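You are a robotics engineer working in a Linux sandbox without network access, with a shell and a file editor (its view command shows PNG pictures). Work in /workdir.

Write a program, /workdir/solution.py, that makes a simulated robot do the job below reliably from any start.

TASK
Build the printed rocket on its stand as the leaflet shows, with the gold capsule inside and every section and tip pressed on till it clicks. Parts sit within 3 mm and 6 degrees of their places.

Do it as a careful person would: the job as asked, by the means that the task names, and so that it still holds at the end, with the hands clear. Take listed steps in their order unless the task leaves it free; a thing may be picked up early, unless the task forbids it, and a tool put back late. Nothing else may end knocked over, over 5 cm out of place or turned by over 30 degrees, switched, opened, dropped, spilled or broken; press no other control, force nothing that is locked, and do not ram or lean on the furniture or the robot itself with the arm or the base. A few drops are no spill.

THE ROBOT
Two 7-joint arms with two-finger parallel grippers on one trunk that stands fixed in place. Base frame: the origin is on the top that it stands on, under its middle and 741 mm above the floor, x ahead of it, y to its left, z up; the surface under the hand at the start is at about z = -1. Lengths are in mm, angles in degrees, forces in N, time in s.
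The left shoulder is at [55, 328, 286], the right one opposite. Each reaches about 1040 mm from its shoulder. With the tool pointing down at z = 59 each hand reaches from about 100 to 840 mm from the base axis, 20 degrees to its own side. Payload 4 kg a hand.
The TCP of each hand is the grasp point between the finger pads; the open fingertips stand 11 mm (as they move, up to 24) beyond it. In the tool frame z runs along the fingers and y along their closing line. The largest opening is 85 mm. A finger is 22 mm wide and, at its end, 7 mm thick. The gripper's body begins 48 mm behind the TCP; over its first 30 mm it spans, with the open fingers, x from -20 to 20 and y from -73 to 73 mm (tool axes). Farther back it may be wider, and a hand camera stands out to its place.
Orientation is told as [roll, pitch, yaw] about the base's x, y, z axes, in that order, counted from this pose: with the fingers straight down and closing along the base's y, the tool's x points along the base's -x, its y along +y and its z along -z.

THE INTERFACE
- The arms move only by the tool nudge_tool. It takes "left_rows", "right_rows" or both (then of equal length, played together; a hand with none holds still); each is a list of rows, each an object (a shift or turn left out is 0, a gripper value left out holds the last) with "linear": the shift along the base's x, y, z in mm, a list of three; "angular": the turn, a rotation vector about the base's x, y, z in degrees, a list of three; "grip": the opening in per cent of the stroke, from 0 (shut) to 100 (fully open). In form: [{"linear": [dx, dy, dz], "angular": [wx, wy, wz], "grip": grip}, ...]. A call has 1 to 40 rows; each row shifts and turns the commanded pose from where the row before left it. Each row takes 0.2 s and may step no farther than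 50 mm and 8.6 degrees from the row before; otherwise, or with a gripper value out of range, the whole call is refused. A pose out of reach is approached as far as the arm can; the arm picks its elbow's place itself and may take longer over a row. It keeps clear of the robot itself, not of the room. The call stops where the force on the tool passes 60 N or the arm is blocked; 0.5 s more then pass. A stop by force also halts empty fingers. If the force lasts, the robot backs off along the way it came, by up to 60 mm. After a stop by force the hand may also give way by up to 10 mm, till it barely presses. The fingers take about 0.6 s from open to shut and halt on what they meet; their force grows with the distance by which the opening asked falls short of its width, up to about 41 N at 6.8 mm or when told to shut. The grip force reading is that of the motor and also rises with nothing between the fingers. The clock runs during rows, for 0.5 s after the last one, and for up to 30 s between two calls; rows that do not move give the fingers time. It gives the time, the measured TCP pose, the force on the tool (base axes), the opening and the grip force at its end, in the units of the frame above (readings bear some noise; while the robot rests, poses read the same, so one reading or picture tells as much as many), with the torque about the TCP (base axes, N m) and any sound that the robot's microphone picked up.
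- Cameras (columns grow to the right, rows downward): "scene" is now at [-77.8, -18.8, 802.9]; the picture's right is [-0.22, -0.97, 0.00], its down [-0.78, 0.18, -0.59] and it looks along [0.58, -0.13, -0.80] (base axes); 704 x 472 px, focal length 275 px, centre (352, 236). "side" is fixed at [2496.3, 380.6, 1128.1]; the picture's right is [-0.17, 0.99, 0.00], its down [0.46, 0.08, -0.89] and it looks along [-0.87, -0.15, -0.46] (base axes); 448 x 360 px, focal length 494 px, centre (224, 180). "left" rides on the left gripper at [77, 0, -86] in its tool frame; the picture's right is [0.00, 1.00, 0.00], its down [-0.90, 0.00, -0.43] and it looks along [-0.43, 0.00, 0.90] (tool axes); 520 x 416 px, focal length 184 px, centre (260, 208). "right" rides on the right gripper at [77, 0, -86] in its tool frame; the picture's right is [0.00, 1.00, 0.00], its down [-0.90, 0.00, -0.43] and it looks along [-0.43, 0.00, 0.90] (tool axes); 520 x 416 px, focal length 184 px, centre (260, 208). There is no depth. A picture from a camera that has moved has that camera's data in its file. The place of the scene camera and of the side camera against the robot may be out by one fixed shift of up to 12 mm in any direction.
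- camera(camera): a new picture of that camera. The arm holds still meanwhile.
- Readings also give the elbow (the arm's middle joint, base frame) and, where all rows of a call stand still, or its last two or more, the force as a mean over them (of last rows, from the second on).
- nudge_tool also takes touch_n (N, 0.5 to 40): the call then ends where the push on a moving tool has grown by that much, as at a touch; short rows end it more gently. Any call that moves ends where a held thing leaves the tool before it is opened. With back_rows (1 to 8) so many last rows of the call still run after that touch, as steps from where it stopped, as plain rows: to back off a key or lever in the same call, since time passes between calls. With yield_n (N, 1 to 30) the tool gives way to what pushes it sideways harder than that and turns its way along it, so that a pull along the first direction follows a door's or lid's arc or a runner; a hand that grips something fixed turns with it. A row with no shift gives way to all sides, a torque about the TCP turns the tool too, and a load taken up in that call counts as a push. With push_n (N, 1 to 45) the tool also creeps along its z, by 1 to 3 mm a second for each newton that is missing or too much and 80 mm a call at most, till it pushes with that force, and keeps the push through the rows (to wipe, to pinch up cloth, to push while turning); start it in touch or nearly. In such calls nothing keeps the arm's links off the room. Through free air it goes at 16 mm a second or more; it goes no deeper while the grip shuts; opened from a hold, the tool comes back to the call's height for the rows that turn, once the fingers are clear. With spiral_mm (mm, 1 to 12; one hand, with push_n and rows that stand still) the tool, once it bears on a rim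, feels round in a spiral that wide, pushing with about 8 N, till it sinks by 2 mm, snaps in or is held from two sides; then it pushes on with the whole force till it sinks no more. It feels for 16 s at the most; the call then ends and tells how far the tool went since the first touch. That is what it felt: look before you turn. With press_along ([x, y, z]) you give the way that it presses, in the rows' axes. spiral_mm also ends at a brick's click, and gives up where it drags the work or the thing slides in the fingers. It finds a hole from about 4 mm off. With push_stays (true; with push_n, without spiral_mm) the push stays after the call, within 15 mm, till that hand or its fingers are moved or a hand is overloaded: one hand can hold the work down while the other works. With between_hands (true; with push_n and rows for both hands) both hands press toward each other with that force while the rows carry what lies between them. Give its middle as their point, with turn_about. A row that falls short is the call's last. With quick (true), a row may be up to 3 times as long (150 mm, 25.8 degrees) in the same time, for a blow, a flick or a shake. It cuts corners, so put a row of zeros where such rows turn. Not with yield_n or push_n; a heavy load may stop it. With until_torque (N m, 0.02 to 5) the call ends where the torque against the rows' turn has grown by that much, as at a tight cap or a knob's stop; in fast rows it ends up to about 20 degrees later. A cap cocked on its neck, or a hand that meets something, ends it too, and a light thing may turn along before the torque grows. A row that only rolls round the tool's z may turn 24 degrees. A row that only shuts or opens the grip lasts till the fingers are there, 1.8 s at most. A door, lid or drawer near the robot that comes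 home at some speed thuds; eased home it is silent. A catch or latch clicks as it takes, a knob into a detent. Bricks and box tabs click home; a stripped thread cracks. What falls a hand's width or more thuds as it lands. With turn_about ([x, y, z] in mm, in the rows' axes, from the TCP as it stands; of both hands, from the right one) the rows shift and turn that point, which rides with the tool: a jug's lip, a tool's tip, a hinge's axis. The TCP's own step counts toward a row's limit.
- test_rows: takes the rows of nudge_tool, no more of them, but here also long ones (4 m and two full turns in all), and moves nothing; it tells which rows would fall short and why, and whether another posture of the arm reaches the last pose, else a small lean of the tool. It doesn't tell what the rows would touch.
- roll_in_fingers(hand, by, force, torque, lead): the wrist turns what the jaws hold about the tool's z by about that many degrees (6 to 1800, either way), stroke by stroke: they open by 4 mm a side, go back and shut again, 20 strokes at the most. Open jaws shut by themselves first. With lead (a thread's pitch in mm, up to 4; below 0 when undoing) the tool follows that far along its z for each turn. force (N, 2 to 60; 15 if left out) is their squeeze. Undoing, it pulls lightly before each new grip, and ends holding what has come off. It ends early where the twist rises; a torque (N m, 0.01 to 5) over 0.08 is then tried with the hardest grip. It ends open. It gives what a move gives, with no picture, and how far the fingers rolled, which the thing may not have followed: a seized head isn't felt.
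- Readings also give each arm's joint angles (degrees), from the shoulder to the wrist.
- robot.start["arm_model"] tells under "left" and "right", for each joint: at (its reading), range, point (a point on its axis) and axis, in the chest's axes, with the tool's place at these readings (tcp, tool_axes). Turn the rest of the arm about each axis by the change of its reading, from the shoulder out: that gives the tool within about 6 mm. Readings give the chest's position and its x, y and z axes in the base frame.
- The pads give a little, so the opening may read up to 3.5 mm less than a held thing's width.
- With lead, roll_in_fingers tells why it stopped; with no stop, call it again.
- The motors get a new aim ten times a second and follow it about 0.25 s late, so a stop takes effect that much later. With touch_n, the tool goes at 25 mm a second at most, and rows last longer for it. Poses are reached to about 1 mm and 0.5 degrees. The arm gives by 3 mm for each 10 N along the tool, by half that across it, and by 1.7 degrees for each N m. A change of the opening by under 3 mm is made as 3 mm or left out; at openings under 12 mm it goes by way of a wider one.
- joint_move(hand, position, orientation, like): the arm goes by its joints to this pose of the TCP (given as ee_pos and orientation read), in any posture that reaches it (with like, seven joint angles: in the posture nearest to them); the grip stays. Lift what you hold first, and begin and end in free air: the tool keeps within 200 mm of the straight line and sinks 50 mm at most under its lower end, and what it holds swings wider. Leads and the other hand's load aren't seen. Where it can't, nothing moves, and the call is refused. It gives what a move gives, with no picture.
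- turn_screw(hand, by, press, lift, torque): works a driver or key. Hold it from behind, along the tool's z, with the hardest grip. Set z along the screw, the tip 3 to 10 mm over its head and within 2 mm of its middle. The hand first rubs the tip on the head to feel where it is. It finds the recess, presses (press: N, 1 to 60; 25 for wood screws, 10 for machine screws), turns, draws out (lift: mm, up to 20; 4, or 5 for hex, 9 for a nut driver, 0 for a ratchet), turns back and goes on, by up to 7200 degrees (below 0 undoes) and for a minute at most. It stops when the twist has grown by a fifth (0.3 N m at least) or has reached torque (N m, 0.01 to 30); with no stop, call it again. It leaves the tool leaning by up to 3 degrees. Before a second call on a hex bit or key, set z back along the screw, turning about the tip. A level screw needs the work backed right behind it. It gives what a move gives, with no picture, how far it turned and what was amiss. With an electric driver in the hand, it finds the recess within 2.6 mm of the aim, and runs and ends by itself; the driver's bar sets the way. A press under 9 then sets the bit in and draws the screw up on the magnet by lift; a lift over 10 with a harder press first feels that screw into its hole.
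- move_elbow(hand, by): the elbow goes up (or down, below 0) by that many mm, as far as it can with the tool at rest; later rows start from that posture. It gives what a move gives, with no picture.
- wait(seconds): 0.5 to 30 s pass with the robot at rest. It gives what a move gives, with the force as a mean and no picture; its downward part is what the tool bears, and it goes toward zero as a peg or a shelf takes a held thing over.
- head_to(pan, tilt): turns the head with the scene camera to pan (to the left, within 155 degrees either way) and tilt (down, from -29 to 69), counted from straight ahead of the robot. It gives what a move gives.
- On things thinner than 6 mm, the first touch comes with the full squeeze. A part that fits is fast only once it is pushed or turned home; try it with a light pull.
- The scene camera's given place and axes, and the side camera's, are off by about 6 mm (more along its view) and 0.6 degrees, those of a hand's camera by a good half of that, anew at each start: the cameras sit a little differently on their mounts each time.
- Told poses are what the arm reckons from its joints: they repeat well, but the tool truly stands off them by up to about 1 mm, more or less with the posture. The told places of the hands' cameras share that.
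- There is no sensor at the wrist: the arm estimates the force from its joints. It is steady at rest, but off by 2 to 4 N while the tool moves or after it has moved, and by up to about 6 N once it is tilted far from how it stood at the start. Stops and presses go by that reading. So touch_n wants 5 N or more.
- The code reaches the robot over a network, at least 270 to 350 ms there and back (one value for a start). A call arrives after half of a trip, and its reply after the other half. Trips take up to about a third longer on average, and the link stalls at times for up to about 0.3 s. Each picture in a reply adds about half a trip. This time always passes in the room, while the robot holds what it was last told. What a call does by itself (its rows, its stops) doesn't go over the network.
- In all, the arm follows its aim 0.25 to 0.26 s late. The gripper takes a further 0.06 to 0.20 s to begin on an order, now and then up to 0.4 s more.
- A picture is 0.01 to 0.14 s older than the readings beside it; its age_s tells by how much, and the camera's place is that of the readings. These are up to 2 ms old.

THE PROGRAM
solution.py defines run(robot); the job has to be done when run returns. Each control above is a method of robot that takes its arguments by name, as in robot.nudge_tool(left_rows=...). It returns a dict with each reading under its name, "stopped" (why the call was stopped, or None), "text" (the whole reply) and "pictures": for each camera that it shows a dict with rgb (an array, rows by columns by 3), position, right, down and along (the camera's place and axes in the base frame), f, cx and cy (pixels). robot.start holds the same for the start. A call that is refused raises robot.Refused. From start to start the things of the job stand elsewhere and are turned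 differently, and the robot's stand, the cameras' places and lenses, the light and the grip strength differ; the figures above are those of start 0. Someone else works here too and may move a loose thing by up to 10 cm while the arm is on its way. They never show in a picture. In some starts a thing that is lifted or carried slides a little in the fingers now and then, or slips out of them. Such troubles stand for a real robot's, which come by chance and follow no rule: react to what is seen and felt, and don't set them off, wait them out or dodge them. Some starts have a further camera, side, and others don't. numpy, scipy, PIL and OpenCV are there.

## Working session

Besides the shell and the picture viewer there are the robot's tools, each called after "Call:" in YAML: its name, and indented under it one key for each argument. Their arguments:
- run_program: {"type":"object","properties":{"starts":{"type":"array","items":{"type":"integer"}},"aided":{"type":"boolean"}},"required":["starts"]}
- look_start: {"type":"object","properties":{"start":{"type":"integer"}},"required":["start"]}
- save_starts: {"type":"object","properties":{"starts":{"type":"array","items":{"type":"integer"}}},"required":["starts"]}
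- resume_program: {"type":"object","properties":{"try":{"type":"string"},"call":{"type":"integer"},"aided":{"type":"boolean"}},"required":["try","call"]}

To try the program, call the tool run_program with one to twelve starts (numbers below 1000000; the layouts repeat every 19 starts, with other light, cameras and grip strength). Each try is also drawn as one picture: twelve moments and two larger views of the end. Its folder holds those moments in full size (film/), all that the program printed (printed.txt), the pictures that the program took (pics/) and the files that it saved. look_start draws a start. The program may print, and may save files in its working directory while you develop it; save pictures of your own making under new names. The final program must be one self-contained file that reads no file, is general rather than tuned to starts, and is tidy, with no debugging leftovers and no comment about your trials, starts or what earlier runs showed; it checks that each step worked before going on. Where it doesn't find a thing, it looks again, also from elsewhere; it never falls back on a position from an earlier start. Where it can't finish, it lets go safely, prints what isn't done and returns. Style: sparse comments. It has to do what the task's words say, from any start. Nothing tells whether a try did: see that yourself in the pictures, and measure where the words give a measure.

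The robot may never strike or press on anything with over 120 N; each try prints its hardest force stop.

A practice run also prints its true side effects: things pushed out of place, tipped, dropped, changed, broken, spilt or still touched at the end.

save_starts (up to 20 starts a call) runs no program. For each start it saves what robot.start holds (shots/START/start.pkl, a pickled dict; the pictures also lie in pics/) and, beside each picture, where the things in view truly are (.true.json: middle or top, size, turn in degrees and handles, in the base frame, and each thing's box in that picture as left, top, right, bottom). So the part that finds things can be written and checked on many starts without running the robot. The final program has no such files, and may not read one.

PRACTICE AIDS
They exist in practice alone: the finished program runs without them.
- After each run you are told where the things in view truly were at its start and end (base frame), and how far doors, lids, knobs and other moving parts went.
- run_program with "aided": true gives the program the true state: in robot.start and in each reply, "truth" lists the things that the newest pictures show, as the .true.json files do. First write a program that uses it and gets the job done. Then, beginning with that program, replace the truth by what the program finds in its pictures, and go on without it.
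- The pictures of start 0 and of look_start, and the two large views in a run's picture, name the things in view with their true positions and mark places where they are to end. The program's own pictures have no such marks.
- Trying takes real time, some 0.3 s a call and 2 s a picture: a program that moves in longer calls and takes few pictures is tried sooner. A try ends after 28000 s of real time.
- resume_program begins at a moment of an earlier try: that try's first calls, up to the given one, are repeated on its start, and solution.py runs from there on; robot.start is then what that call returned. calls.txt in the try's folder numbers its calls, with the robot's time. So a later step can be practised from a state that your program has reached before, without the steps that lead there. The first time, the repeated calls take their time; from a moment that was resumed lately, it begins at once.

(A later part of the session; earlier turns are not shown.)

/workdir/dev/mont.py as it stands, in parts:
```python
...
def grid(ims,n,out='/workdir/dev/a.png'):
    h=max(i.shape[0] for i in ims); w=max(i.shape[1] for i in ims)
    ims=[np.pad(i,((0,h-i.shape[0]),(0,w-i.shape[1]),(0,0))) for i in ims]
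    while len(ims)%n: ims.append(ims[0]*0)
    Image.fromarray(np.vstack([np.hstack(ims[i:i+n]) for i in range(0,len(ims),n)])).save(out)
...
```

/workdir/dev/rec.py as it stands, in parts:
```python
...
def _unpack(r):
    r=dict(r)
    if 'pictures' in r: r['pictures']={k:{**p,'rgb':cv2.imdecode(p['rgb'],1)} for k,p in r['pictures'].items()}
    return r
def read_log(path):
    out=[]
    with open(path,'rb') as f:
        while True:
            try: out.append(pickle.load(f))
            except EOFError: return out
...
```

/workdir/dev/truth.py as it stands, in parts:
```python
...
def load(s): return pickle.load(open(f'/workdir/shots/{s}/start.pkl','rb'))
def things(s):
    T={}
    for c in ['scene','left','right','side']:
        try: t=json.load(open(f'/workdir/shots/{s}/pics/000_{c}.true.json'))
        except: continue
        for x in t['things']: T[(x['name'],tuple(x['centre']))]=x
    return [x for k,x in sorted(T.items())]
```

```bash
cd /workdir/dev; for f in rec.py fake.py dbg.py e7.py truth.py mont.py x0.py e4.py e5.py e6.py pr.sh; do echo "#### $f"; cat $f; done
```

```text
#### rec.py

# ---- dev recorder
import pickle, os, time
np.set_printoptions(precision=1,suppress=True,linewidth=170)
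def _pack(r):
    r=dict(r)
    if 'pictures' in r: r['pictures']={k:{**p,'rgb':cv2.imencode('.png',p['rgb'])[1]} for k,p in r['pictures'].items() if k in HANDS}
    return r
def _unpack(r):
    r=dict(r)
    if 'pictures' in r: r['pictures']={k:{**p,'rgb':cv2.imdecode(p['rgb'],1)} for k,p in r['pictures'].items()}
    return r
def read_log(path):
    out=[]
    with open(path,'rb') as f:
        while True:
            try: out.append(pickle.load(f))
            except EOFError: return out
class EndOfLog(BaseException): pass
class Rec:
    class Refused(Exception): pass
    def __init__(s,robot,log=None,upto=None,save='log.pkl'):
        s.robot=robot;s.old=read_log(log) if log else [];s.f=open(save,'wb') if save else None;s.n=0
        if upto is not None:
            k=[i for i,e in enumerate(s.old) if e[3]==upto][0];s.old=s.old[:k+1]
        e=s.old.pop(0) if s.old else ('start',{},_pack(robot.start),0)
        s.start=_unpack(e[2]);s.put(e)
    def put(s,e):
        if s.f: pickle.dump(e,s.f);s.f.flush()
    def __getattr__(s,name):
        def call(**k):
            if s.old:
                e=s.old.pop(0)
                if e[0]!=name: raise EndOfLog(f'diverged at {e[3]}: {name} vs {e[0]}')
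            elif s.robot is None: raise EndOfLog('end')
            else:
                try: e=(name,k,_pack(getattr(s.robot,name)(**k)),s.n+1)
                except s.robot.Refused as x: e=(name,k,str(x),s.n+1)
            s.n=e[3];s.put(e)
            if isinstance(e[2],str): print(f'  [{s.n}] refused {name}: {e[2]}');raise s.Refused(e[2])
            return _unpack(e[2])
        return call
#### fake.py
# kinematic stand-in for the robot, for planning checks
from truth import load,things
class Fake:
    class Refused(Exception): pass
    def __init__(s,n):
        s.start=load(n);s.state={k:v for k,v in s.start.items() if k not in('pictures','arm_model')};s.trace=[]
        s.arms={h:Arm(s.start['arm_model'][h],np.array(s.start['chest position'])) for h in HANDS}
    def set(s,h,q):
        T=s.arms[h].tool(q);s.state={**s.state,h+'_joint angles':q.tolist(),h+'_ee_pos':T[:3,3].tolist(),h+'_orientation':Rotation.from_matrix(T[:3,:3]@TOOL_DOWN.T).as_euler('xyz',degrees=True).tolist(),'text':''};return s.state
    def joint_move(s,hand,position,orientation,like):
        q0=np.array(s.state[hand+'_joint angles']);s.trace.append((hand,q0,np.array(like)));s.state['clock']+=1.2+abs(q0-like).max()/20;return s.set(hand,np.array(like))
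    def nudge_tool(s,left_rows=None,right_rows=None,**k):
        h='left' if left_rows else 'right';q=np.array(s.state[h+'_joint angles']);T=s.arms[h].tool(q)
        for r in left_rows or right_rows:
            T=pose(T[:3,3]+r.get('linear',0),from_rotvec(r.get('angular',(0,0,0)))@T[:3,:3]);p=s.arms[h].solve(q,T);q=q if p is None else p
            if 'grip' in r: s.state[h+'_opening']=r['grip']*.85
            s.state['clock']+=.2
        s.state['clock']+=.8
        return s.set(h,q)
    def camera(s,camera): return {'pictures':s.start['pictures']}
#### dbg.py
def why(rig,hand,q,space,load):
    arm,other=rig.arms[hand],HANDS[hand=='right'];line=spine(arm,q);skin=(line[:,:17,None]+52*rig.SPOKES).reshape(len(q),-1,3)
    own=np.concatenate([line[:,:5],np.broadcast_to(np.linspace(arm.shoulder*(1,1,0),arm.shoulder,5),(len(q),5,3))],1)
    P,_,R=arm.chain(q);h=P[:,7:]+load@np.swapaxes(R,1,2)
    for k,v in dict(armabove=space.above(skin,2)-8,armin=space.within(skin),other=norm(line[:,:,None]-spine(rig.arms[other],rig.joints(other))).min((1,2))-150,own=norm(line[:,15:,None]-own[:,None]).min((1,2))-135,handabove=space.above(h,2)-10,handin=space.within(h),margin=arm.margin(q),z=P[:,7,2]).items(): print('   ',k,v.round())
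_route=Rig.route
def route(s,hand,goal,space,load):
    try: return _route(s,hand,goal,space,load)
    except Failed:
        print('route failed',s.joints(hand),goal);why(s,hand,np.linspace(s.joints(hand),goal,12),space,load);raise
Rig.route=route
#### e7.py
def run(robot):
    rig=Rig(Rec(robot))
    outline=np.vstack([disc(60,330,95),disc(60,-330,95),disc(330,305,100),disc(570,150,130),disc(570,-330,130),disc(250,-450,130),disc(-100,0,60)]+[disc(*p[:2],60) for h in HANDS for p in spine(rig.arms[h],rig.joints(h))])
    fixed=[disc(0,0,70,130),np.vstack([disc(0,0,35,900),disc(-120,0,60,900)])]
    space=Space(285,fixed,outline)
    for h in HANDS[::-1]:
        z=rig.tool(h)[2,3]
        if z<325: rig.shift(h,(330-z)*Z)
    def best(h,poses):
        o=[(rig.posture(h,T,space),c) for T,c in poses if space.within(apply(T,hand_points(85)[1]))>0];(c,q),_=min(o,key=lambda o:o[0][0]+o[1]) if o else ((np.inf,None),0);return q
    q=best('left',[(pose((270,290,330),tool_axes(y)),0) for y in(0,-45,-90,-135,180)]);print('park',q);rig.travel('left',q,space);rig.look('left')
    for x,y in[(480,-270),(200,-220),(220,60),(520,60),(800,120),(820,-170)]:
        P=[]
        for lean in(0,15,30,45):
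            for yaw in range(0,360,30):
                R=tool_axes(yaw,lean);d=R@unit((-.07,0,1));eye=np.array([x,y,0])+d/d[2]*425;T=pose(eye-R@(77,0,-86),R)
                T[2,3]+=max(0,300-apply(T,np.vstack(hand_points(85)))[:,2].min())
                P.append((T,lean*.4))
        t=time.process_time();q=best('right',P)
        if q is None: print('none',x,y);continue
        T=rig.arms['right'].tool(q);t=time.process_time()-t;rig.travel('right',q,space);rig.look('right');print((x,y),q,T[:3,3],'lean %.0f'%angle_between(T[:3,2],-Z),'t %.1f'%t,rig.last['clock'],rig.robot.n)
#### truth.py
import json,pickle
def load(s): return pickle.load(open(f'/workdir/shots/{s}/start.pkl','rb'))
def things(s):
    T={}
    for c in ['scene','left','right','side']:
        try: t=json.load(open(f'/workdir/shots/{s}/pics/000_{c}.true.json'))
        except: continue
        for x in t['things']: T[(x['name'],tuple(x['centre']))]=x
    return [x for k,x in sorted(T.items())]
#### mont.py
import pickle,numpy as np,cv2
from PIL import Image
def L(p): return pickle.load(open(p,'rb'))[0]
def grid(ims,n,out='/workdir/dev/a.png'):
    h=max(i.shape[0] for i in ims); w=max(i.shape[1] for i in ims)
    ims=[np.pad(i,((0,h-i.shape[0]),(0,w-i.shape[1]),(0,0))) for i in ims]
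    while len(ims)%n: ims.append(ims[0]*0)
    Image.fromarray(np.vstack([np.hstack(ims[i:i+n]) for i in range(0,len(ims),n)])).save(out)
def crop(im,u,v,r,s=2,ry=None):
    ry=ry or r
    u=int(u);v=int(v); P=max(r,ry)+400
    p=np.pad(im,((P,P),(P,P),(0,0)))
    return cv2.resize(p[v+P-ry:v+P+ry,u+P-r:u+P+r],None,fx=s,fy=s,interpolation=cv2.INTER_CUBIC)
def proj(c,P):
    d=np.asarray(P,float)-c['position']; z=d@c['along']
    return np.stack([c['cx']+c['f']*(d@c['right'])/z,c['cy']+c['f']*(d@c['down'])/z],-1)
#### x0.py

# ---- experiment harness
import pickle
np.set_printoptions(precision=2,suppress=True,linewidth=170)
CAM_R=from_rotvec(to_rotvec(np.array([[0,1,0],[-0.9026,0,-0.4305],[-0.4305,0,0.9026]]).T))
def dn(y,lean=0): return rot(Z,y)@rot(Y,lean)@TOOL_DOWN
class Bot:
    def __init__(s,robot,model=None):
        s.r=robot;s.last=robot.start;m=model or robot.start['arm_model'];s.arm={h:Arm(m[h],np.array([0.1,0.1,285.7])) for h in HANDS};s.n=0
        s.S=Sight({'right':pose((70.42,-1.13,-75.21),CAM_R@from_rotvec([.27,-.13,-.03])),'left':pose((76.9,3.3,-84),CAM_R)});s.S.scale=1.064
    def T(s,h='right'): return pose(s.last[h+'_ee_pos'],Rotation.from_euler('xyz',s.last[h+'_orientation'],degrees=True).as_matrix()@TOOL_DOWN)
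    def brief(s,h='right'):
        return ' | '.join(l.replace(h+'_','') for l in s.last['text'].split('\n') if not l.startswith(('left' if h=='right' else 'right','chest','head',h+'_elbow',h+'_joint',h+' joints')))
    def nudge(s,rows,h='right',show=False,**k):
        s.last=s.r.nudge_tool(**{h+'_rows':rows},**k)
        if show or s.last['stopped']: print('  ',k,s.brief(h))
    def go(s,T,h='right',step=45,grip=None,**k):
        A=s.T(h);d=T[:3,3]-A[:3,3];w=to_rotvec(T[:3,:3]@A[:3,:3].T);n=max(1,int(np.ceil(max(norm(d)/step,norm(w)/8))))
        rows=[{'linear':(d/n).tolist(),'angular':(w/n).tolist()} for _ in range(n)]
        if grip is not None: rows[0]['grip']=grip/.85
        s.nudge(rows,h,**k)
    def by(s,d,h='right',step=45,**k): s.go(shifted(s.T(h),d),h,step,**k)
    def grip(s,w,h='right',**k): s.nudge([{'grip':min(100,w/.85)}],h,**k)
    def jm(s,T,h='right'):
        a=s.arm[h];Q=a.postures(T);q0=np.array(s.last[h+'_joint angles'])
        cost=-np.minimum(a.margin(Q),30)+abs(Q-q0).sum(1)*.02+abs(np.tile(a.SWIVELS,4))*.1+abs(Q[:,4])*.2
        q=a.solve(Q[cost.argmin()],T)
        def one(q):
            q0=np.array(s.last[h+'_joint angles']);T=a.tool(q);P=a.chain(q0+np.linspace(0,1,30)[:,None]*(q-q0))[0][:,7];t=s.last['clock']
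            msg='   jm dq %.0f sink %.0f minz %.0f dev %.0f'%(abs(q-q0).max(),min(P[0,2],P[-1,2])-P[:,2].min(),P[:,2].min(),norm(P-np.linspace(P[0],P[-1],30)).max())
            try: s.last=s.r.joint_move(hand=h,position=T[:3,3].tolist(),orientation=Rotation.from_matrix(T[:3,:3]@TOOL_DOWN.T).as_euler('xyz',degrees=True).tolist(),like=q.tolist())
            except s.r.Refused as e:
                print(msg,'refused',q0,q);m=(q0+q)/2;M=a.tool(m);M[2,3]=max(M[2,3],P[0,2],P[-1,2])
                if abs(q-q0).max()<20: raise
                one(a.solve(m,M));one(q);return
            print(msg,'dt %.1f err %.1f'%(s.last['clock']-t,abs(q-s.last[h+'_joint angles']).max()),s.last['stopped'] or '')
        one(q)
    def look(s,h='right'):
        c=s.r.camera(camera=h)['pictures'][h]
        C=pose(c['position'],from_rotvec(to_rotvec(np.array([c['right'],c['down'],c['along']]).T)))
        N={'left':pose((77.8,.15,-86.5),CAM_R),'right':pose((75.5,.2,-86.3),CAM_R)}[h]
        v=View(h,c,C@inv(N),s.last[h+'_opening']);s.n+=1
        pickle.dump((c,{k:x for k,x in s.last.items() if k!='pictures'}),open(f'v{s.n}.pkl','wb'))
        return v
def show(b): return f'{b.kind} {b.p} yaw {heading(b.T[:3,0]):.1f} tilt {angle_between(b.axis,Z):.1f} score {b.score:.2f}'
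#### e4.py
def run(robot):
    b=Bot(robot);S=b.S;s=S.scale;z0=-7.7
    b.jm(pose((300,560,330),dn(0)),'left')
    stand=Body('stand',pose((244,84,z0),rot(Z,-116)))
    b.jm(pose((244,84,200),dn(60)));b.by([0,0,-110]);v=b.look()
    S.fit([(v,stand)],{stand:[3,3,.01,.01,.01,3]});print(show(stand))
    b.by([0,0,110])
    tail=Body('tail',pose((443,204,z0),rot(Z,-166)))
    G=pose((443,204,z0+28+fingertip(47)),dn(60))
    b.go(shifted(G,[0,0,110]));b.go(shifted(G,[0,0,40]));v=b.look();S.fit([(v,tail)],{tail:[3,3,.01,.01,.01,3]});print(show(tail))
    G[:2,3]=tail.p[:2];b.go(G,step=15);b.grip(0,show=True);held=Body('tail',inv(b.T())@tail.T,'right')
    b.by([0,0,100],step=25)
    yaw=heading(stand.T[:3,0]);yaw=heading(tail.T[:3,0])+wrap(yaw-heading(tail.T[:3,0]),90)
    seat=pose(stand.p+22*s*Z,rot(Z,yaw))
    b.go(shifted(seat,[0,0,70])@inv(held.T));b.go(shifted(seat,[0,0,22])@inv(held.T))
    for k in range(2):
        v=b.look();print('before',held.p);S.fit([(v,held),(v,stand)],{held:[2,.3,2,.5,3,2],stand:[1,1,.01,.01,.01,1]},[held,stand]);print(show(held),show(stand))
        seat=pose(stand.p+22*s*Z,rot(Z,yaw+wrap(heading(stand.T[:3,0])-yaw,90)));print('off',(inv(seat)@v.tool@held.T)[:3,3])
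        b.go(shifted(seat,[0,0,18])@inv(held.T))
    print('seat z of tcp',(seat@inv(held.T))[2,3])
    b.nudge([{'linear':[0,0,-1.5]}]*16,touch_n=8,show=True)
    for f in(10,20,30,40): b.nudge([{}]*5,push_n=f,show=True)
    b.by([0,0,0],show=True)
    b.grip(70,show=True);b.by([0,0,50]);v=b.look();tail.T=seat
    S.fit([(v,tail),(v,stand)],{tail:[1,1,3,1,1,3],stand:[1,1,.01,.01,.01,1]},[tail,stand]);print(show(tail),show(stand),'seat',seat[:3,3])
    b.by([0,0,50])
    for i,(x,y) in enumerate([(298,297),(334,293),(371,290),(408,286)]):
        fin=Body('fin',pose((x+24.7*.1045,y+24.7*.9945,-3.2),rot(Z,-96)))
        g=pose((23*s,0,17*s+fingertip(4)),dn(0 if i in(0,1) else 180))
        b.jm(shifted(fin.T@g,[0,0,150]));b.go(shifted(fin.T@g,[0,0,45]),grip=22);v=b.look()
        S.fit([(v,fin)],{fin:[2,2,.5,.5,.5,2]});print(show(fin))
        b.go(fin.T@g,step=15);b.grip(0,show=True);held=Body('fin',inv(b.T())@fin.T,'right');b.by([0,0,30],step=10,show=True);b.by([0,0,120])
        def seat_of(): return tail.T@turned(Z,90*i)@pose((13.5*s,0,6*s))
        b.jm(shifted(seat_of(),[0,0,110])@inv(held.T));b.go(shifted(seat_of(),[0,0,44*s+6])@inv(held.T))
        for k in range(3):
            v=b.look();S.fit([(v,held),(v,tail)],{held:[1,.3,1,.5,2,.5],tail:[1,1,.2,.2,.2,1]},[held,tail,stand]);print(show(held),show(tail))
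            E=inv(seat_of())@v.tool@held.T;print('off',E[:3,3],to_rotvec(E[:3,:3]))
            if k<2:
                W=shifted(seat_of(),[0,0,44*s+2])@inv(held.T);d=W[:3,3]-v.tool[:3,3];b.nudge([{'linear':d.tolist(),'angular':to_rotvec(W[:3,:3]@v.tool[:3,:3].T).tolist()},{}])
        zs=(seat_of()@inv(held.T))[2,3];print('seat z of tcp',zs)
        if i==3: b.nudge([{'linear':[1,.7,0]}])
        b.nudge([{'linear':[0,0,-1]}]*10,touch_n=6,show=True)
        if b.T()[2,3]>zs+42:
            b.nudge([{}]*3,push_n=10,spiral_mm=2,show=True)
        b.nudge([{'linear':[0,0,-2.5]}]*21,touch_n=12,show=True)
        b.nudge([{}]*5,push_n=15,show=True);b.look()
        b.grip(20);b.by([0,0,60]);b.look();b.by([0,0,70])
    pickle.dump((tail.T,stand.T),open('state.pkl','wb'))
#### e5.py
MODEL={'left': {'at': [37.06, 28.52, 73.89, 83.83, -27.43, 87.82, -144.22], 'range': [[-175.0, 175.0], [-126.0, 126.0], [-175.0, 175.0], [2.0, 145.0], [-175.0, 175.0], [-117.0, 117.0], [-175.0, 175.0]], 'point': [[60.0, 330.0, -128.3], [63.2, 334.3, 0.0], [147.2, 278.8, 184.9], [230.6, 213.7, 366.8], [402.7, 331.0, 356.1], [488.6, 392.8, 352.2], [489.0, 392.5, 184.7]], 'axis': [[0.0, 0.0, -1.0], [0.6026, 0.798, 0.0], [0.381, -0.2877, 0.8787], [-0.5064, 0.7302, 0.4587], [0.81, 0.5852, -0.0372], [-0.5857, 0.8105, -0.0018], [0.0017, -0.001, -1.0]], 'slides': [False, False, False, False, False, False, False], 'tcp': [489.2, 392.4, 42.7], 'tool_axes': [[-1.0, -0.0013, -0.0017], [-0.0013, 1.0, -0.001], [0.0017, -0.001, -1.0]]}, 'right': {'at': [31.81, 15.45, -11.83, 89.67, 3.34, 75.23, 135.94], 'range': [[-175.0, 175.0], [-126.0, 126.0], [-175.0, 175.0], [2.0, 145.0], [-175.0, 175.0], [-117.0, 117.0], [-175.0, 175.0]], 'point': [[60.0, -330.0, -128.3], [62.8, -334.6, 0.0], [113.8, -310.4, 202.8], [157.1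, -276.3, 405.9], [297.6, -131.5, 353.1], [371.0, -60.2, 326.1], [371.1, -60.3, 158.6]], 'axis': [[0.0, 0.0, 1.0], [-0.5271, 0.8498, 0.0], [-0.2264, -0.1404, -0.9639], [-0.6839, 0.7276, 0.0546], [-0.6949, -0.6723, 0.2552], [-0.6957, 0.7184, -0.0017], [-0.001, 0.0014, 1.0]], 'slides': [False, False, False, False, False, False, False], 'tcp': [371.2, -60.5, 16.6], 'tool_axes': [[-1.0, -0.0003, -0.001], [-0.0003, 1.0, -0.0014], [0.001, -0.0014, -1.0]]}}
def run(robot):
    b=Bot(robot,MODEL);S=b.S;s=S.scale;z0=-7.7
    stand=Body('stand',pose((243.9,83.4,z0),rot(Z,-116)));tail=Body('tail',pose((243.85,83.55,16.05),rot(Z,153.6)));built=[stand,tail]
    fin=Body('fin',pose((408+24.7*.1045,286+24.7*.9945,-3.2),rot(Z,-96)));g=pose((23*s,0,17*s+fingertip(4)),dn(180))
    b.jm(shifted(fin.T@g,[0,0,100]));b.go(shifted(fin.T@g,[0,0,45]),grip=22);v=b.look()
    S.fit([(v,fin)],{fin:[2,2,.5,.5,.5,2]});print(show(fin))
    b.go(fin.T@g,step=15);b.grip(0);held=Body('fin',inv(b.T())@fin.T,'right');b.by([0,0,30],step=10);b.by([0,0,70]);b.by([0,-100,50])
    def seat_of(): return tail.T@turned(Z,270)@pose((13.5*s,0,6*s))
    b.jm(shifted(seat_of(),[0,0,110])@inv(held.T));b.go(shifted(seat_of(),[0,0,44*s+3])@inv(held.T))
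    v=b.look();S.fit([(v,held),(v,tail)],{held:[1,.3,1,.5,2,.5],tail:[1,1,.2,.2,.2,1]},[held,tail,stand])
    zs=(seat_of()@inv(held.T))[2,3]
    for dx,dy in[(1,0),(0,1),(-1,0),(0,-1.5)]:
        b.go(shifted(seat_of()@pose((dx,dy,0)),[0,0,44*s+2])@inv(held.T));v=b.look();print('off',(inv(seat_of())@v.tool@held.T)[:3,3],'rim',zs+44*s)
        b.nudge([{'linear':[0,0,-1]}]*7,touch_n=6,show=True)
        if dy==-1.5 and b.T()[2,3]>zs+44: b.nudge([{}]*3,push_n=10,spiral_mm=3,show=True)
        elif dy!=-1.5: b.by([0,0,10],step=5)
    b.nudge([{'linear':[0,0,-2.5]}]*21,touch_n=12,show=True);b.grip(20);b.by([0,0,130])
    def put(kind,body,g,seat,h,below,gap,forces=(10,20,30,40),w=None,search=None):
        print('=====',kind)
        G=body.T@g;b.jm(shifted(G,[0,0,170]),h);b.go(shifted(G,[0,0,45]),h,grip=w or 85);v=b.look(h)
        S.fit([(v,body)],{body:[3,3,.3,.01,.01,5]});print(show(body))
        b.go(body.T@g,h,step=15);b.grip(0,h);held=Body(kind,inv(b.T(h))@body.T,h);print(b.last[h+'_opening']);b.by([0,0,200],h)
        b.jm(shifted(seat,[0,0,90])@inv(held.T),h);b.go(shifted(seat,[0,0,gap+5])@inv(held.T),h)
        v=b.look(h);h0=held.T;S.fit([(v,held),(v,below)],{held:[2,.3,2,.5,3,.5],below:[1,1,.3,.1,.1,.1]},[held,*built]);print('slip',(held.T@inv(h0))[:3,3],show(held),show(below))
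        W=seat@inv(held.T);b.go(shifted(W,[0,0,gap+2]),h);print('seat z of tcp',W[2,3])
        b.nudge([{'linear':[0,0,-1.5]}]*int(gap/1.5+4),h,touch_n=6,show=True)
        for f in forces: b.nudge([{}]*4,h,push_n=f,press_along=[0,0,-1],show=True)
        b.look(h);b.grip(b.last[h+'_opening']+12,h);b.by([0,0,60],h,step=20,show=True);v=b.look(h);body.T=seat;built.append(body)
        S.fit([(v,body)],{body:[1,1,3,1,1,.1]},built);print(show(body),'seat',seat[:3,3]);b.by([0,0,60],h)
    up=lambda k,x,y:Body(k,pose((x,y,z0)))
    gr=lambda z,w,yaw:pose((0,0,z*s+fingertip(w*s)),dn(yaw))
    collar=up('collar',289,214);put('collar',collar,gr(2,44,60),pose(tail.p+50*s*Z),'right',tail,8*s)
    for k,(x,y) in zip((1,-1),[(429,-171),(203,-130)]):
        bo=up('booster',x,y);put('booster',bo,gr(51,22,-71),pose(apply(stand.T,[k*PIN*s,k*PIN*s,22*s])),'right',stand,16*s,w=45)
#### e6.py
MODEL={'left': {'at': [37.06, 28.52, 73.89, 83.83, -27.43, 87.82, -144.22], 'range': [[-175.0, 175.0], [-126.0, 126.0], [-175.0, 175.0], [2.0, 145.0], [-175.0, 175.0], [-117.0, 117.0], [-175.0, 175.0]], 'point': [[60.0, 330.0, -128.3], [63.2, 334.3, 0.0], [147.2, 278.8, 184.9], [230.6, 213.7, 366.8], [402.7, 331.0, 356.1], [488.6, 392.8, 352.2], [489.0, 392.5, 184.7]], 'axis': [[0.0, 0.0, -1.0], [0.6026, 0.798, 0.0], [0.381, -0.2877, 0.8787], [-0.5064, 0.7302, 0.4587], [0.81, 0.5852, -0.0372], [-0.5857, 0.8105, -0.0018], [0.0017, -0.001, -1.0]], 'slides': [False, False, False, False, False, False, False], 'tcp': [489.2, 392.4, 42.7], 'tool_axes': [[-1.0, -0.0013, -0.0017], [-0.0013, 1.0, -0.001], [0.0017, -0.001, -1.0]]}, 'right': {'at': [31.81, 15.45, -11.83, 89.67, 3.34, 75.23, 135.94], 'range': [[-175.0, 175.0], [-126.0, 126.0], [-175.0, 175.0], [2.0, 145.0], [-175.0, 175.0], [-117.0, 117.0], [-175.0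, 175.0]], 'point': [[60.0, -330.0, -128.3], [62.8, -334.6, 0.0], [113.8, -310.4, 202.8], [157.1, -276.3, 405.9], [297.6, -131.5, 353.1], [371.0, -60.2, 326.1], [371.1, -60.3, 158.6]], 'axis': [[0.0, 0.0, 1.0], [-0.5271, 0.8498, 0.0], [-0.2264, -0.1404, -0.9639], [-0.6839, 0.7276, 0.0546], [-0.6949, -0.6723, 0.2552], [-0.6957, 0.7184, -0.0017], [-0.001, 0.0014, 1.0]], 'slides': [False, False, False, False, False, False, False], 'tcp': [371.2, -60.5, 16.6], 'tool_axes': [[-1.0, -0.0003, -0.001], [-0.0003, 1.0, -0.0014], [0.001, -0.0014, -1.0]]}}
def run(robot):
    b=Bot(robot,MODEL);S=b.S;s=S.scale;z0=-7.7
    stand=Body('stand',pose((243.9,83.4,z0),rot(Z,-116)));tail=Body('tail',pose((243.85,83.55,16.05),rot(Z,153.6)));collar=Body('collar',pose((244,83.7,69.1)));built=[stand,tail,collar]
    def pick(body,g,h,w=85,slack=[3,3,.3,.01,.01,5]):
        print('=====',body.kind)
        G=body.T@g;b.jm(shifted(G,[0,0,170]),h);b.go(shifted(G,[0,0,45]),h,grip=w);v=b.look(h)
        S.fit([(v,body)],{body:slack});print(show(body))
        b.go(body.T@g,h,step=15);b.grip(0,h);held=Body(body.kind,inv(b.T(h))@body.T,h);print(b.last[h+'_opening']);b.by([0,0,200],h);return held
    def place(held,seat,below,gap,forces=(10,20)):
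        h=held.hand
        b.jm(shifted(seat,[0,0,90])@inv(held.T),h);b.go(shifted(seat,[0,0,gap+5])@inv(held.T),h)
        v=b.look(h);h0=held.T;S.fit([(v,held),(v,below)],{held:[2,.3,2,.5,3,.5],below:[1,1,.3,.1,.1,.1]},[held,*built]);print('v',b.n,'slip',held.p-h0[:3,3],to_rotvec(held.T[:3,:3]@h0[:3,:3].T),held.score,show(below))
        W=seat@inv(held.T);b.go(shifted(W,[0,0,gap+2]),h);print('seat tcp',W[:3,3])
        b.nudge([{'linear':[0,0,-1.5]}]*int(gap/1.5+4),h,touch_n=6,show=True)
        for f in forces: b.nudge([{}]*4,h,push_n=f,press_along=[0,0,-1],show=True)
        b.look(h);b.grip(b.last[h+'_opening']+10,h);b.by([0,0,60],h,step=20);v=b.look(h);body=Body(held.kind,seat);built.append(body)
        S.fit([(v,body)],{body:[1,1,3,1,1,.1]},built);print(show(body),'seat',seat[:3,3]);b.by([0,0,60],h);return body
    def press(body,h,yaw):
        top=body.p+body.shape.high[2]*s*Z
        b.jm(pose(top+(fingertip(0)+60)*Z,dn(yaw)),h);b.grip(0,h);b.by([0,0,-55],h);print('top tcp',top[2]+fingertip(0))
        b.nudge([{'linear':[0,0,-1]}]*12,h,touch_n=6,show=True)
        for f in (10,20,30,40): b.nudge([{}]*4,h,push_n=f,show=True)
        b.look(h);b.by([0,0,70],h,step=20);b.grip(60,h)
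    up=lambda k,x,y:Body(k,pose((x,y,z0)))
    gr=lambda z,w,yaw:pose((0,0,z*s+fingertip(w*s)),dn(yaw))
    seat=lambda k:pose(apply(stand.T,[k*PIN*s,k*PIN*s,22*s]))
    b1=place(Body('booster',inv(gr(51,22,-71)),'right'),seat(1),stand,16*s)
    b2=place(pick(up('booster',203,-130),gr(51,22,-71),'right',45),seat(-1),stand,16*s)
    press(b2,'right',20)
    b.jm(pose((380,-330,250),dn(0)))
    for (x,y),bo in zip([(185,392),(405,393)],(b2,b1)):
        b.jm(pose((x,y,200),dn(0)),'left');b.by([0,0,-140],'left');v=b.look('left');C=[]
        for a in range(0,360,30):
            R=rot(Z,a+180)@rot(Y,-114);t=Body('tip',pose(np.array([x,y,z0+10])-R[:,2]*13.75*s+[0,0,-1.3],R));S.fit([(v,t)],{t:[3,3,1,.1,.1,15]});C.append(t)
        t=max(C,key=lambda t:t.score);print('tip',t.p,heading(t.axis),t.T[:3,0],[round(c.score,2) for c in C]);b.by([0,0,140],'left')
        R=dn(180,-60);g=pose(np.array([0,0,4*s])-R[:,2]*(fingertip(23)-7),R)
        R=dn(0,-60);g=pose(np.array([0,0,4*s])-R[:,2]*(fingertip(23)-7),R)
        if (t.T@g)[2,2]>0: R=dn(180,-60);g=pose(np.array([0,0,4*s])-R[:,2]*(fingertip(23)-7),R)
        print((t.T@g)[:3]);held=pick(t,g,'left',45,[3,3,.5,.1,.1,5])
        w=-g[:3,2];want=heading(bo.p-stand.p)+(0 if bo is b2 else 0)
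        body=place(held,pose(bo.p+62*s*Z,rot(Z,want-heading(w))),bo,6.5*s,forces=(8,) if bo is b2 else (10,20))
        press(body,'left',0)
        break
    b.jm(pose((330,480,300),dn(0)),'left')
    cab=place(pick(up('cabin',358,-218),gr(6,44,20),'right'),pose(collar.p+13*s*Z),collar,8*s,forces=(8,));press(cab,'right',20)
    cap=place(pick(up('capsule',344,-119),gr(12,14,20),'right',40),pose(cab.p+24*s*Z),cab,10*s,forces=())
    R=rot(Z,142+180)@rot(Y,-92);nose=Body('nose',pose((378+30*.788,22-30*.6157,15),R));R=dn(0,-35);g=pose(np.array([0,0,9*s])-R[:,2]*(fingertip(46)-4),R)
    if (nose.T@g)[2,2]>0: R=dn(180,-35);g=pose(np.array([0,0,9*s])-R[:,2]*(fingertip(46)-4),R)
    print((nose.T@g)[:3]);held=pick(nose,g,'right',85,[3,3,.5,.1,.1,5])
    nose=place(held,pose(cab.p+26*s*Z,rot(Z,-70-heading(-g[:3,2]))),cab,16*s,forces=(8,));press(nose,'right',20)
#### pr.sh
#!/bin/bash
sed "s/| wrist_torque: [^|]*//; s/the force on the tool changed.*//; s/| mean force: [^|]*//; s/, 'press_along': \[0, 0, -1\]//; s/clock: //; s/orientation/o/; s/contact_force/F/;s/gripper_force/gf/" /workdir/runs/$1*/printed.txt | cut -c1-${2:-420} | grep -v '^ *File\|^ *[~^]'
```

View /workdir/start0/pics/000_scene.png

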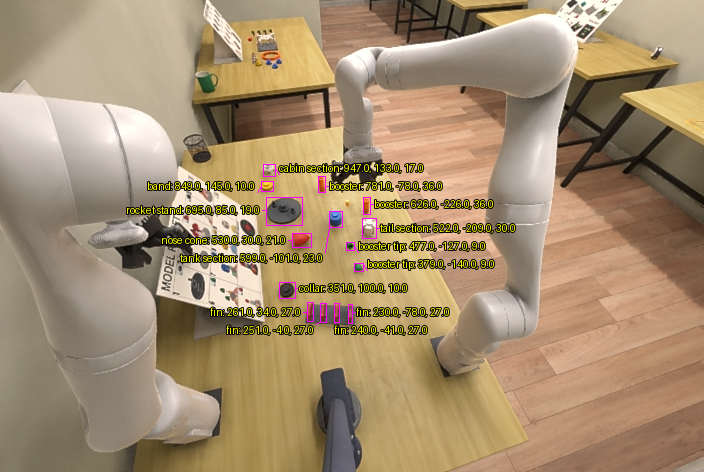

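```bash
cd /workdir/dev; python3 -c "
from truth import *
import numpy as np
for s in range(19):
    T=things(s); st=load(s)
    d={}
    for t in T: d.setdefault(t['name'],[]).append(t['centre'][:2])
    sh={'rocket stand':'ST','tail section':'tl','collar':'co','booster':'bo','booster tip':'tp','tank section':'tk','band':'ba','cabin section':'cb','nose cone':'no','fin':'fi'}
    print(s,' '.join(sh.get(k,k[:7])+':'+'/'.join('%d,%d'%tuple(c) for c in (v if k!='fin' else [v[0],v[-1]])) for k,v in d.items()), '| L',np.round(st['left_ee_pos']),np.round(st['left_elbow']),np.round(st['left_joint angles'][:2]),'R',np.round(st['right_ee_pos']),np.round(st['right_elbow']),np.round(st['right_joint angles'][:2]),'side' in st['pictures'])
"; python3 -c "
import json;t=json.load(open('/workdir/shots/0/pics/000_scene.true.json'));print({k:(v if k!='things' else v[:2]) for k,v in t.items()})"
```

```text
0 ba:849,145 bo:626,-226/781,-78 tp:379,-140/477,-127 cb:947,133 capsule:674,-162 co:351,100 fi:230,-78/261,34 no:530,30 ST:695,85 tl:522,-209 tk:599,-101 | L [374. 335. 244.] [142. 149. 657.] [-118.  -27.] R [ 519. -162.  240.] [ 287. -354.  639.] [-4. 33.] True
1 ba:683,-199 bo:873,-53/952,-16 tp:247,-67/299,-167 cb:592,-123 capsule:572,94 co:281,-3 fi:408,-81/459,-179 no:878,67 ST:623,-13 tl:496,27 tk:754,15 | L [427. 172. 329.] [169. 343. 692.] [-4. 16.] R [ 481. -254.  269.] [ 263. -477.  624.] [-34.  38.] True
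2 ba:398,42 bo:853,-12/930,-69 tp:254,159/508,-37 cb:607,-37 capsule:700,-136 co:700,-9 fi:250,-15/297,-125 no:861,-196 ST:546,-171 tl:374,-207 tk:796,-44 | L [364. 258. 390.] [ 61. 177. 678.] [-94. -20.] R [ 483. -250.  309.] [ 236. -443.  651.] [-30.  31.] True
3 ba:558,25 bo:712,-77/890,-1 tp:206,-80/397,-257 cb:737,58 capsule:762,-125 co:258,77 fi:335,-84/339,33 no:780,207 ST:495,-110 tl:108,-36 tk:637,1 | L [168. 329. 244.] [-141.  335.  655.] [ -0. -29.] R [ 461. -290.  272.] [ 256. -528.  601.] [-43.  42.] True
4 ba:792,73 bo:728,69/808,295 tp:458,58/460,-112 cb:726,-35 capsule:577,-74 co:403,176 fi:279,-20/304,-131 no:746,141 ST:613,149 tl:454,-46 tk:488,194 | L [364. 258. 390.] [ 72. 145. 664.] [-97. -25.] R [ 507. -194.  240.] [ 278. -389.  641.] [-13.  33.] True
5 ba:562,-69 bo:498,-27/596,-331 tp:120,-54/232,-239 cb:668,-52 capsule:750,-338 co:98,-134 fi:235,-119/235,-13 no:553,-156 ST:395,-86 tl:308,-277 tk:327,-208 | L [364. 258. 244.] [120.  67. 609.] [-105.  -39.] R [ 497. -455.  313.] [ 245. -270.  659.] [20. 27.] False
6 ba:892,-132 bo:503,-201/826,-87 tp:448,57/581,65 cb:707,-212 capsule:705,-133 co:408,-86 fi:254,27/258,-84 no:704,7 ST:568,-46 tl:239,112 tk:426,-172 | L [364. 258. 390.] [ 74. 142. 662.] [-97. -26.] R [ 459. -291.  253.] [ 249. -521.  610.] [-43.  40.] True
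7 ba:649,98 bo:660,200/738,104 tp:447,-66/484,-176 cb:588,-172 capsule:510,-40 co:527,-99 fi:262,-54/293,62 no:809,-30 ST:420,75 tl:93,-39 tk:629,-18 | L [366.  88. 344.] [139. 301. 698.] [24. 12.] R [ 478. -258.  258.] [ 260. -478.  625.] [-34.  37.] True
8 ba:824,-42 bo:661,-28/794,-114 tp:132,-132/164,26 cb:368,-72 capsule:724,-205 co:370,-260 fi:227,63/274,-31 no:567,-122 ST:524,26 tl:364,68 tk:647,-223 | L [364. 258. 390.] [ 63. 169. 675.] [-95. -22.] R [ 485. -247.  298.] [ 242. -443.  648.] [-29.  31.] False
9 ba:667,-95 bo:453,151/842,19 tp:314,-122/518,131 cb:780,67 capsule:654,33 co:394,128 fi:297,35/352,-57 no:745,-6 ST:457,-4 tl:283,-237 tk:589,62 | L [168. 329. 244.] [-142.  335.  655.] [  0. -29.] R [ 488. -239.  304.] [ 244. -434.  650.] [-27.  31.] True
10 ba:335,-38 bo:396,-40/747,58 tp:207,80/290,-200 cb:833,-80 capsule:531,-29 co:312,-271 fi:115,-174/157,-76 no:687,-30 ST:457,-220 tl:571,29 tk:459,30 | L [543.   8. 285.] [303. 210. 608.] [27. 40.] R [ 446. -412.  244.] [ 211. -238.  668.] [34. 24.] True
11 ba:700,-100 bo:765,-143/837,-145 tp:129,21/375,80 cb:581,-199 capsule:757,-287 co:338,-265 fi:295,-66/312,52 no:746,11 ST:582,-20 tl:217,-191 tk:496,-191 | L [374. 335. 244.] [144. 144. 654.] [-118.  -28.] R [ 532. -397.  239.] [ 289. -210.  618.] [30. 37.] True
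12 ba:702,-273 bo:646,-112/733,27 tp:231,72/305,68 cb:445,-254 capsule:346,22 co:402,21 fi:239,-101/248,11 no:583,32 ST:385,-104 tl:63,203 tk:285,-274 | L [537.  84. 315.] [292. 281. 634.] [13. 35.] R [ 481. -253.  293.] [ 261. -478.  625.] [-34.  37.] True
13 ba:740,-49 bo:525,75/731,17 tp:405,-82/606,13 cb:910,-20 capsule:714,-144 co:421,22 fi:271,-92/323,5 no:597,-83 ST:571,-224 tl:369,-221 tk:953,-128 | L [499. 336. 319.] [192. 302. 684.] [15. 18.] R [ 427. -336.  319.] [ 183. -535.  632.] [-56.  36.] True
14 ba:413,26 bo:561,22/724,-105 tp:82,-151/307,35 cb:643,-1 capsule:600,-194 co:505,-244 fi:217,-104/239,12 no:498,-83 ST:370,-250 tl:125,-85 tk:622,-306 | L [376.  -4. 269.] [211. 248. 670.] [30. 24.] R [ 443. -402.  240.] [ 205. -234.  669.] [36. 24.] True
15 ba:124,-57 bo:203,-130/429,-171 tp:185,392/405,393 cb:358,-218 capsule:344,-119 co:289,214 fi:298,297/408,286 no:378,22 ST:244,84 tl:443,204 tk:131,-169 | L [489. 392. 328.] [231. 214. 653.] [37. 28.] R [371. -60. 302.] [ 157. -276.  692.] [32. 15.] True
16 ba:341,-396 bo:331,-499/451,-357 tp:385,-63/433,131 cb:434,-178 capsule:235,-56 co:375,198 fi:226,55/338,104 no:151,-380 ST:252,-253 tl:319,-43 tk:383,-282 | L [446. 114. 313.] [217. 323. 676.] [ 5. 22.] R [ 432. -331.  322.] [ 186. -528.  635.] [-55.  35.] True
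17 ba:852,-62 bo:616,-125/674,-130 tp:252,21/441,-39 cb:775,96 capsule:612,94 co:666,26 fi:320,88/325,-33 no:929,-43 ST:461,-160 tl:538,-23 tk:488,96 | L [364. 258. 390.] [ 87. 115. 647.] [-100.  -30.] R [ 435. -150.  262.] [ 207. -337.  680.] [-0. 21.] True
18 ba:640,-216 bo:559,-160/710,-291 tp:317,55/361,-250 cb:659,-44 capsule:662,-132 co:409,-129 fi:243,-110/285,-10 no:405,-37 ST:534,-17 tl:521,-252 tk:818,-66 | L [364. 257. 244.] [108.  90. 628.] [-104.  -35.] R [ 464. -282.  340.] [ 209. -467.  655.] [-40.  30.] True
{'time_s': 0.0, 'things': [{'name': 'rocket stand', 'centre': [695.0, 85.0, 19.0], 'size': [134.0, 134.0, 41.0], 'yaw': 10.0, 'tilt': 0, 'foot_top_z': [-1.0, 40.0], 'box': [266, 197, 302, 225]}, {'name': 'tail section', 'centre': [522.0, -209.0, 30.0], 'size': [47.0, 47.0, 63.0], 'yaw': -65.0, 'tilt': 0, 'foot_top_z': [-1.0, 61.0], 'box': [362, 218, 376, 238]}]}
```

```bash
cd /workdir/dev; python3 -c "
from truth import *
from mont import *
ims=[]
for s in range(39):
    st=load(s)
    if 'side' in st['pictures'] and len(ims)<12: 
        im=st['pictures']['side']['rgb'].copy(); cv2.putText(im,str(s),(5,20),0,.7,(255,0,0),2); ims.append(im)
grid(ims,4)"
```

```text
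(no output)
```

View /workdir/dev/a.png

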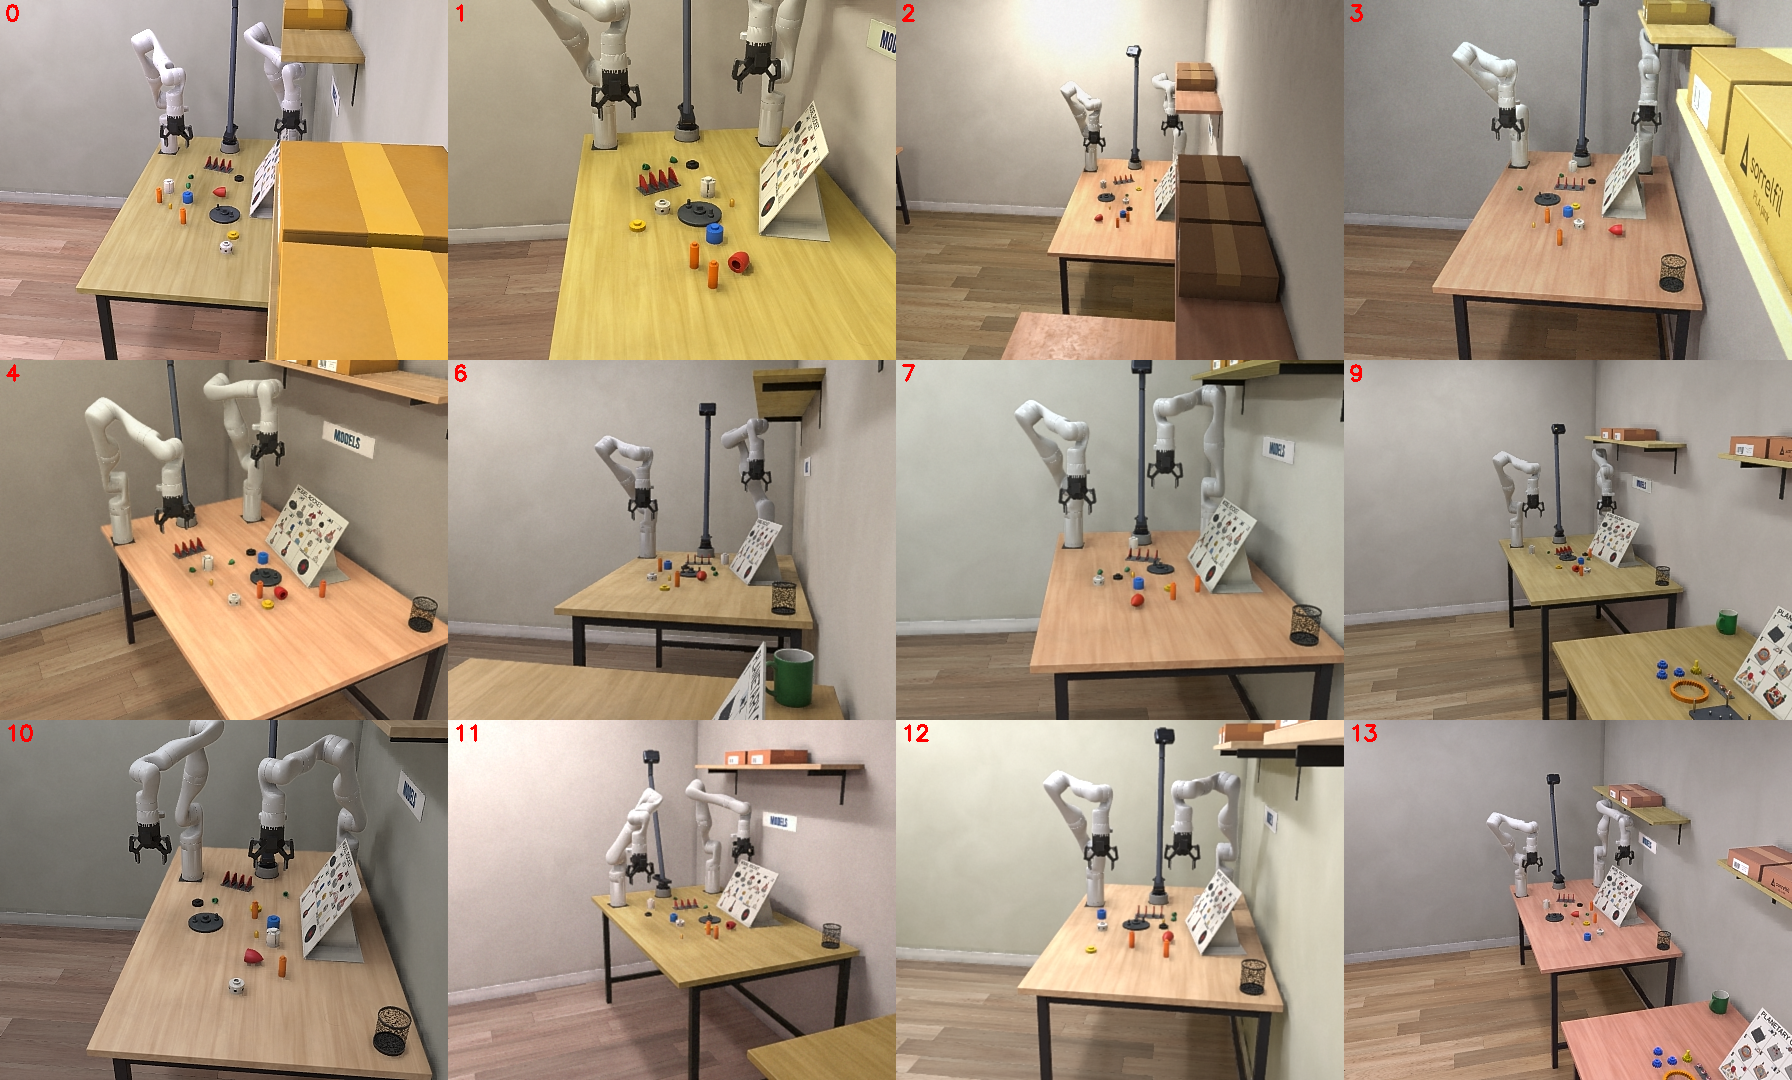

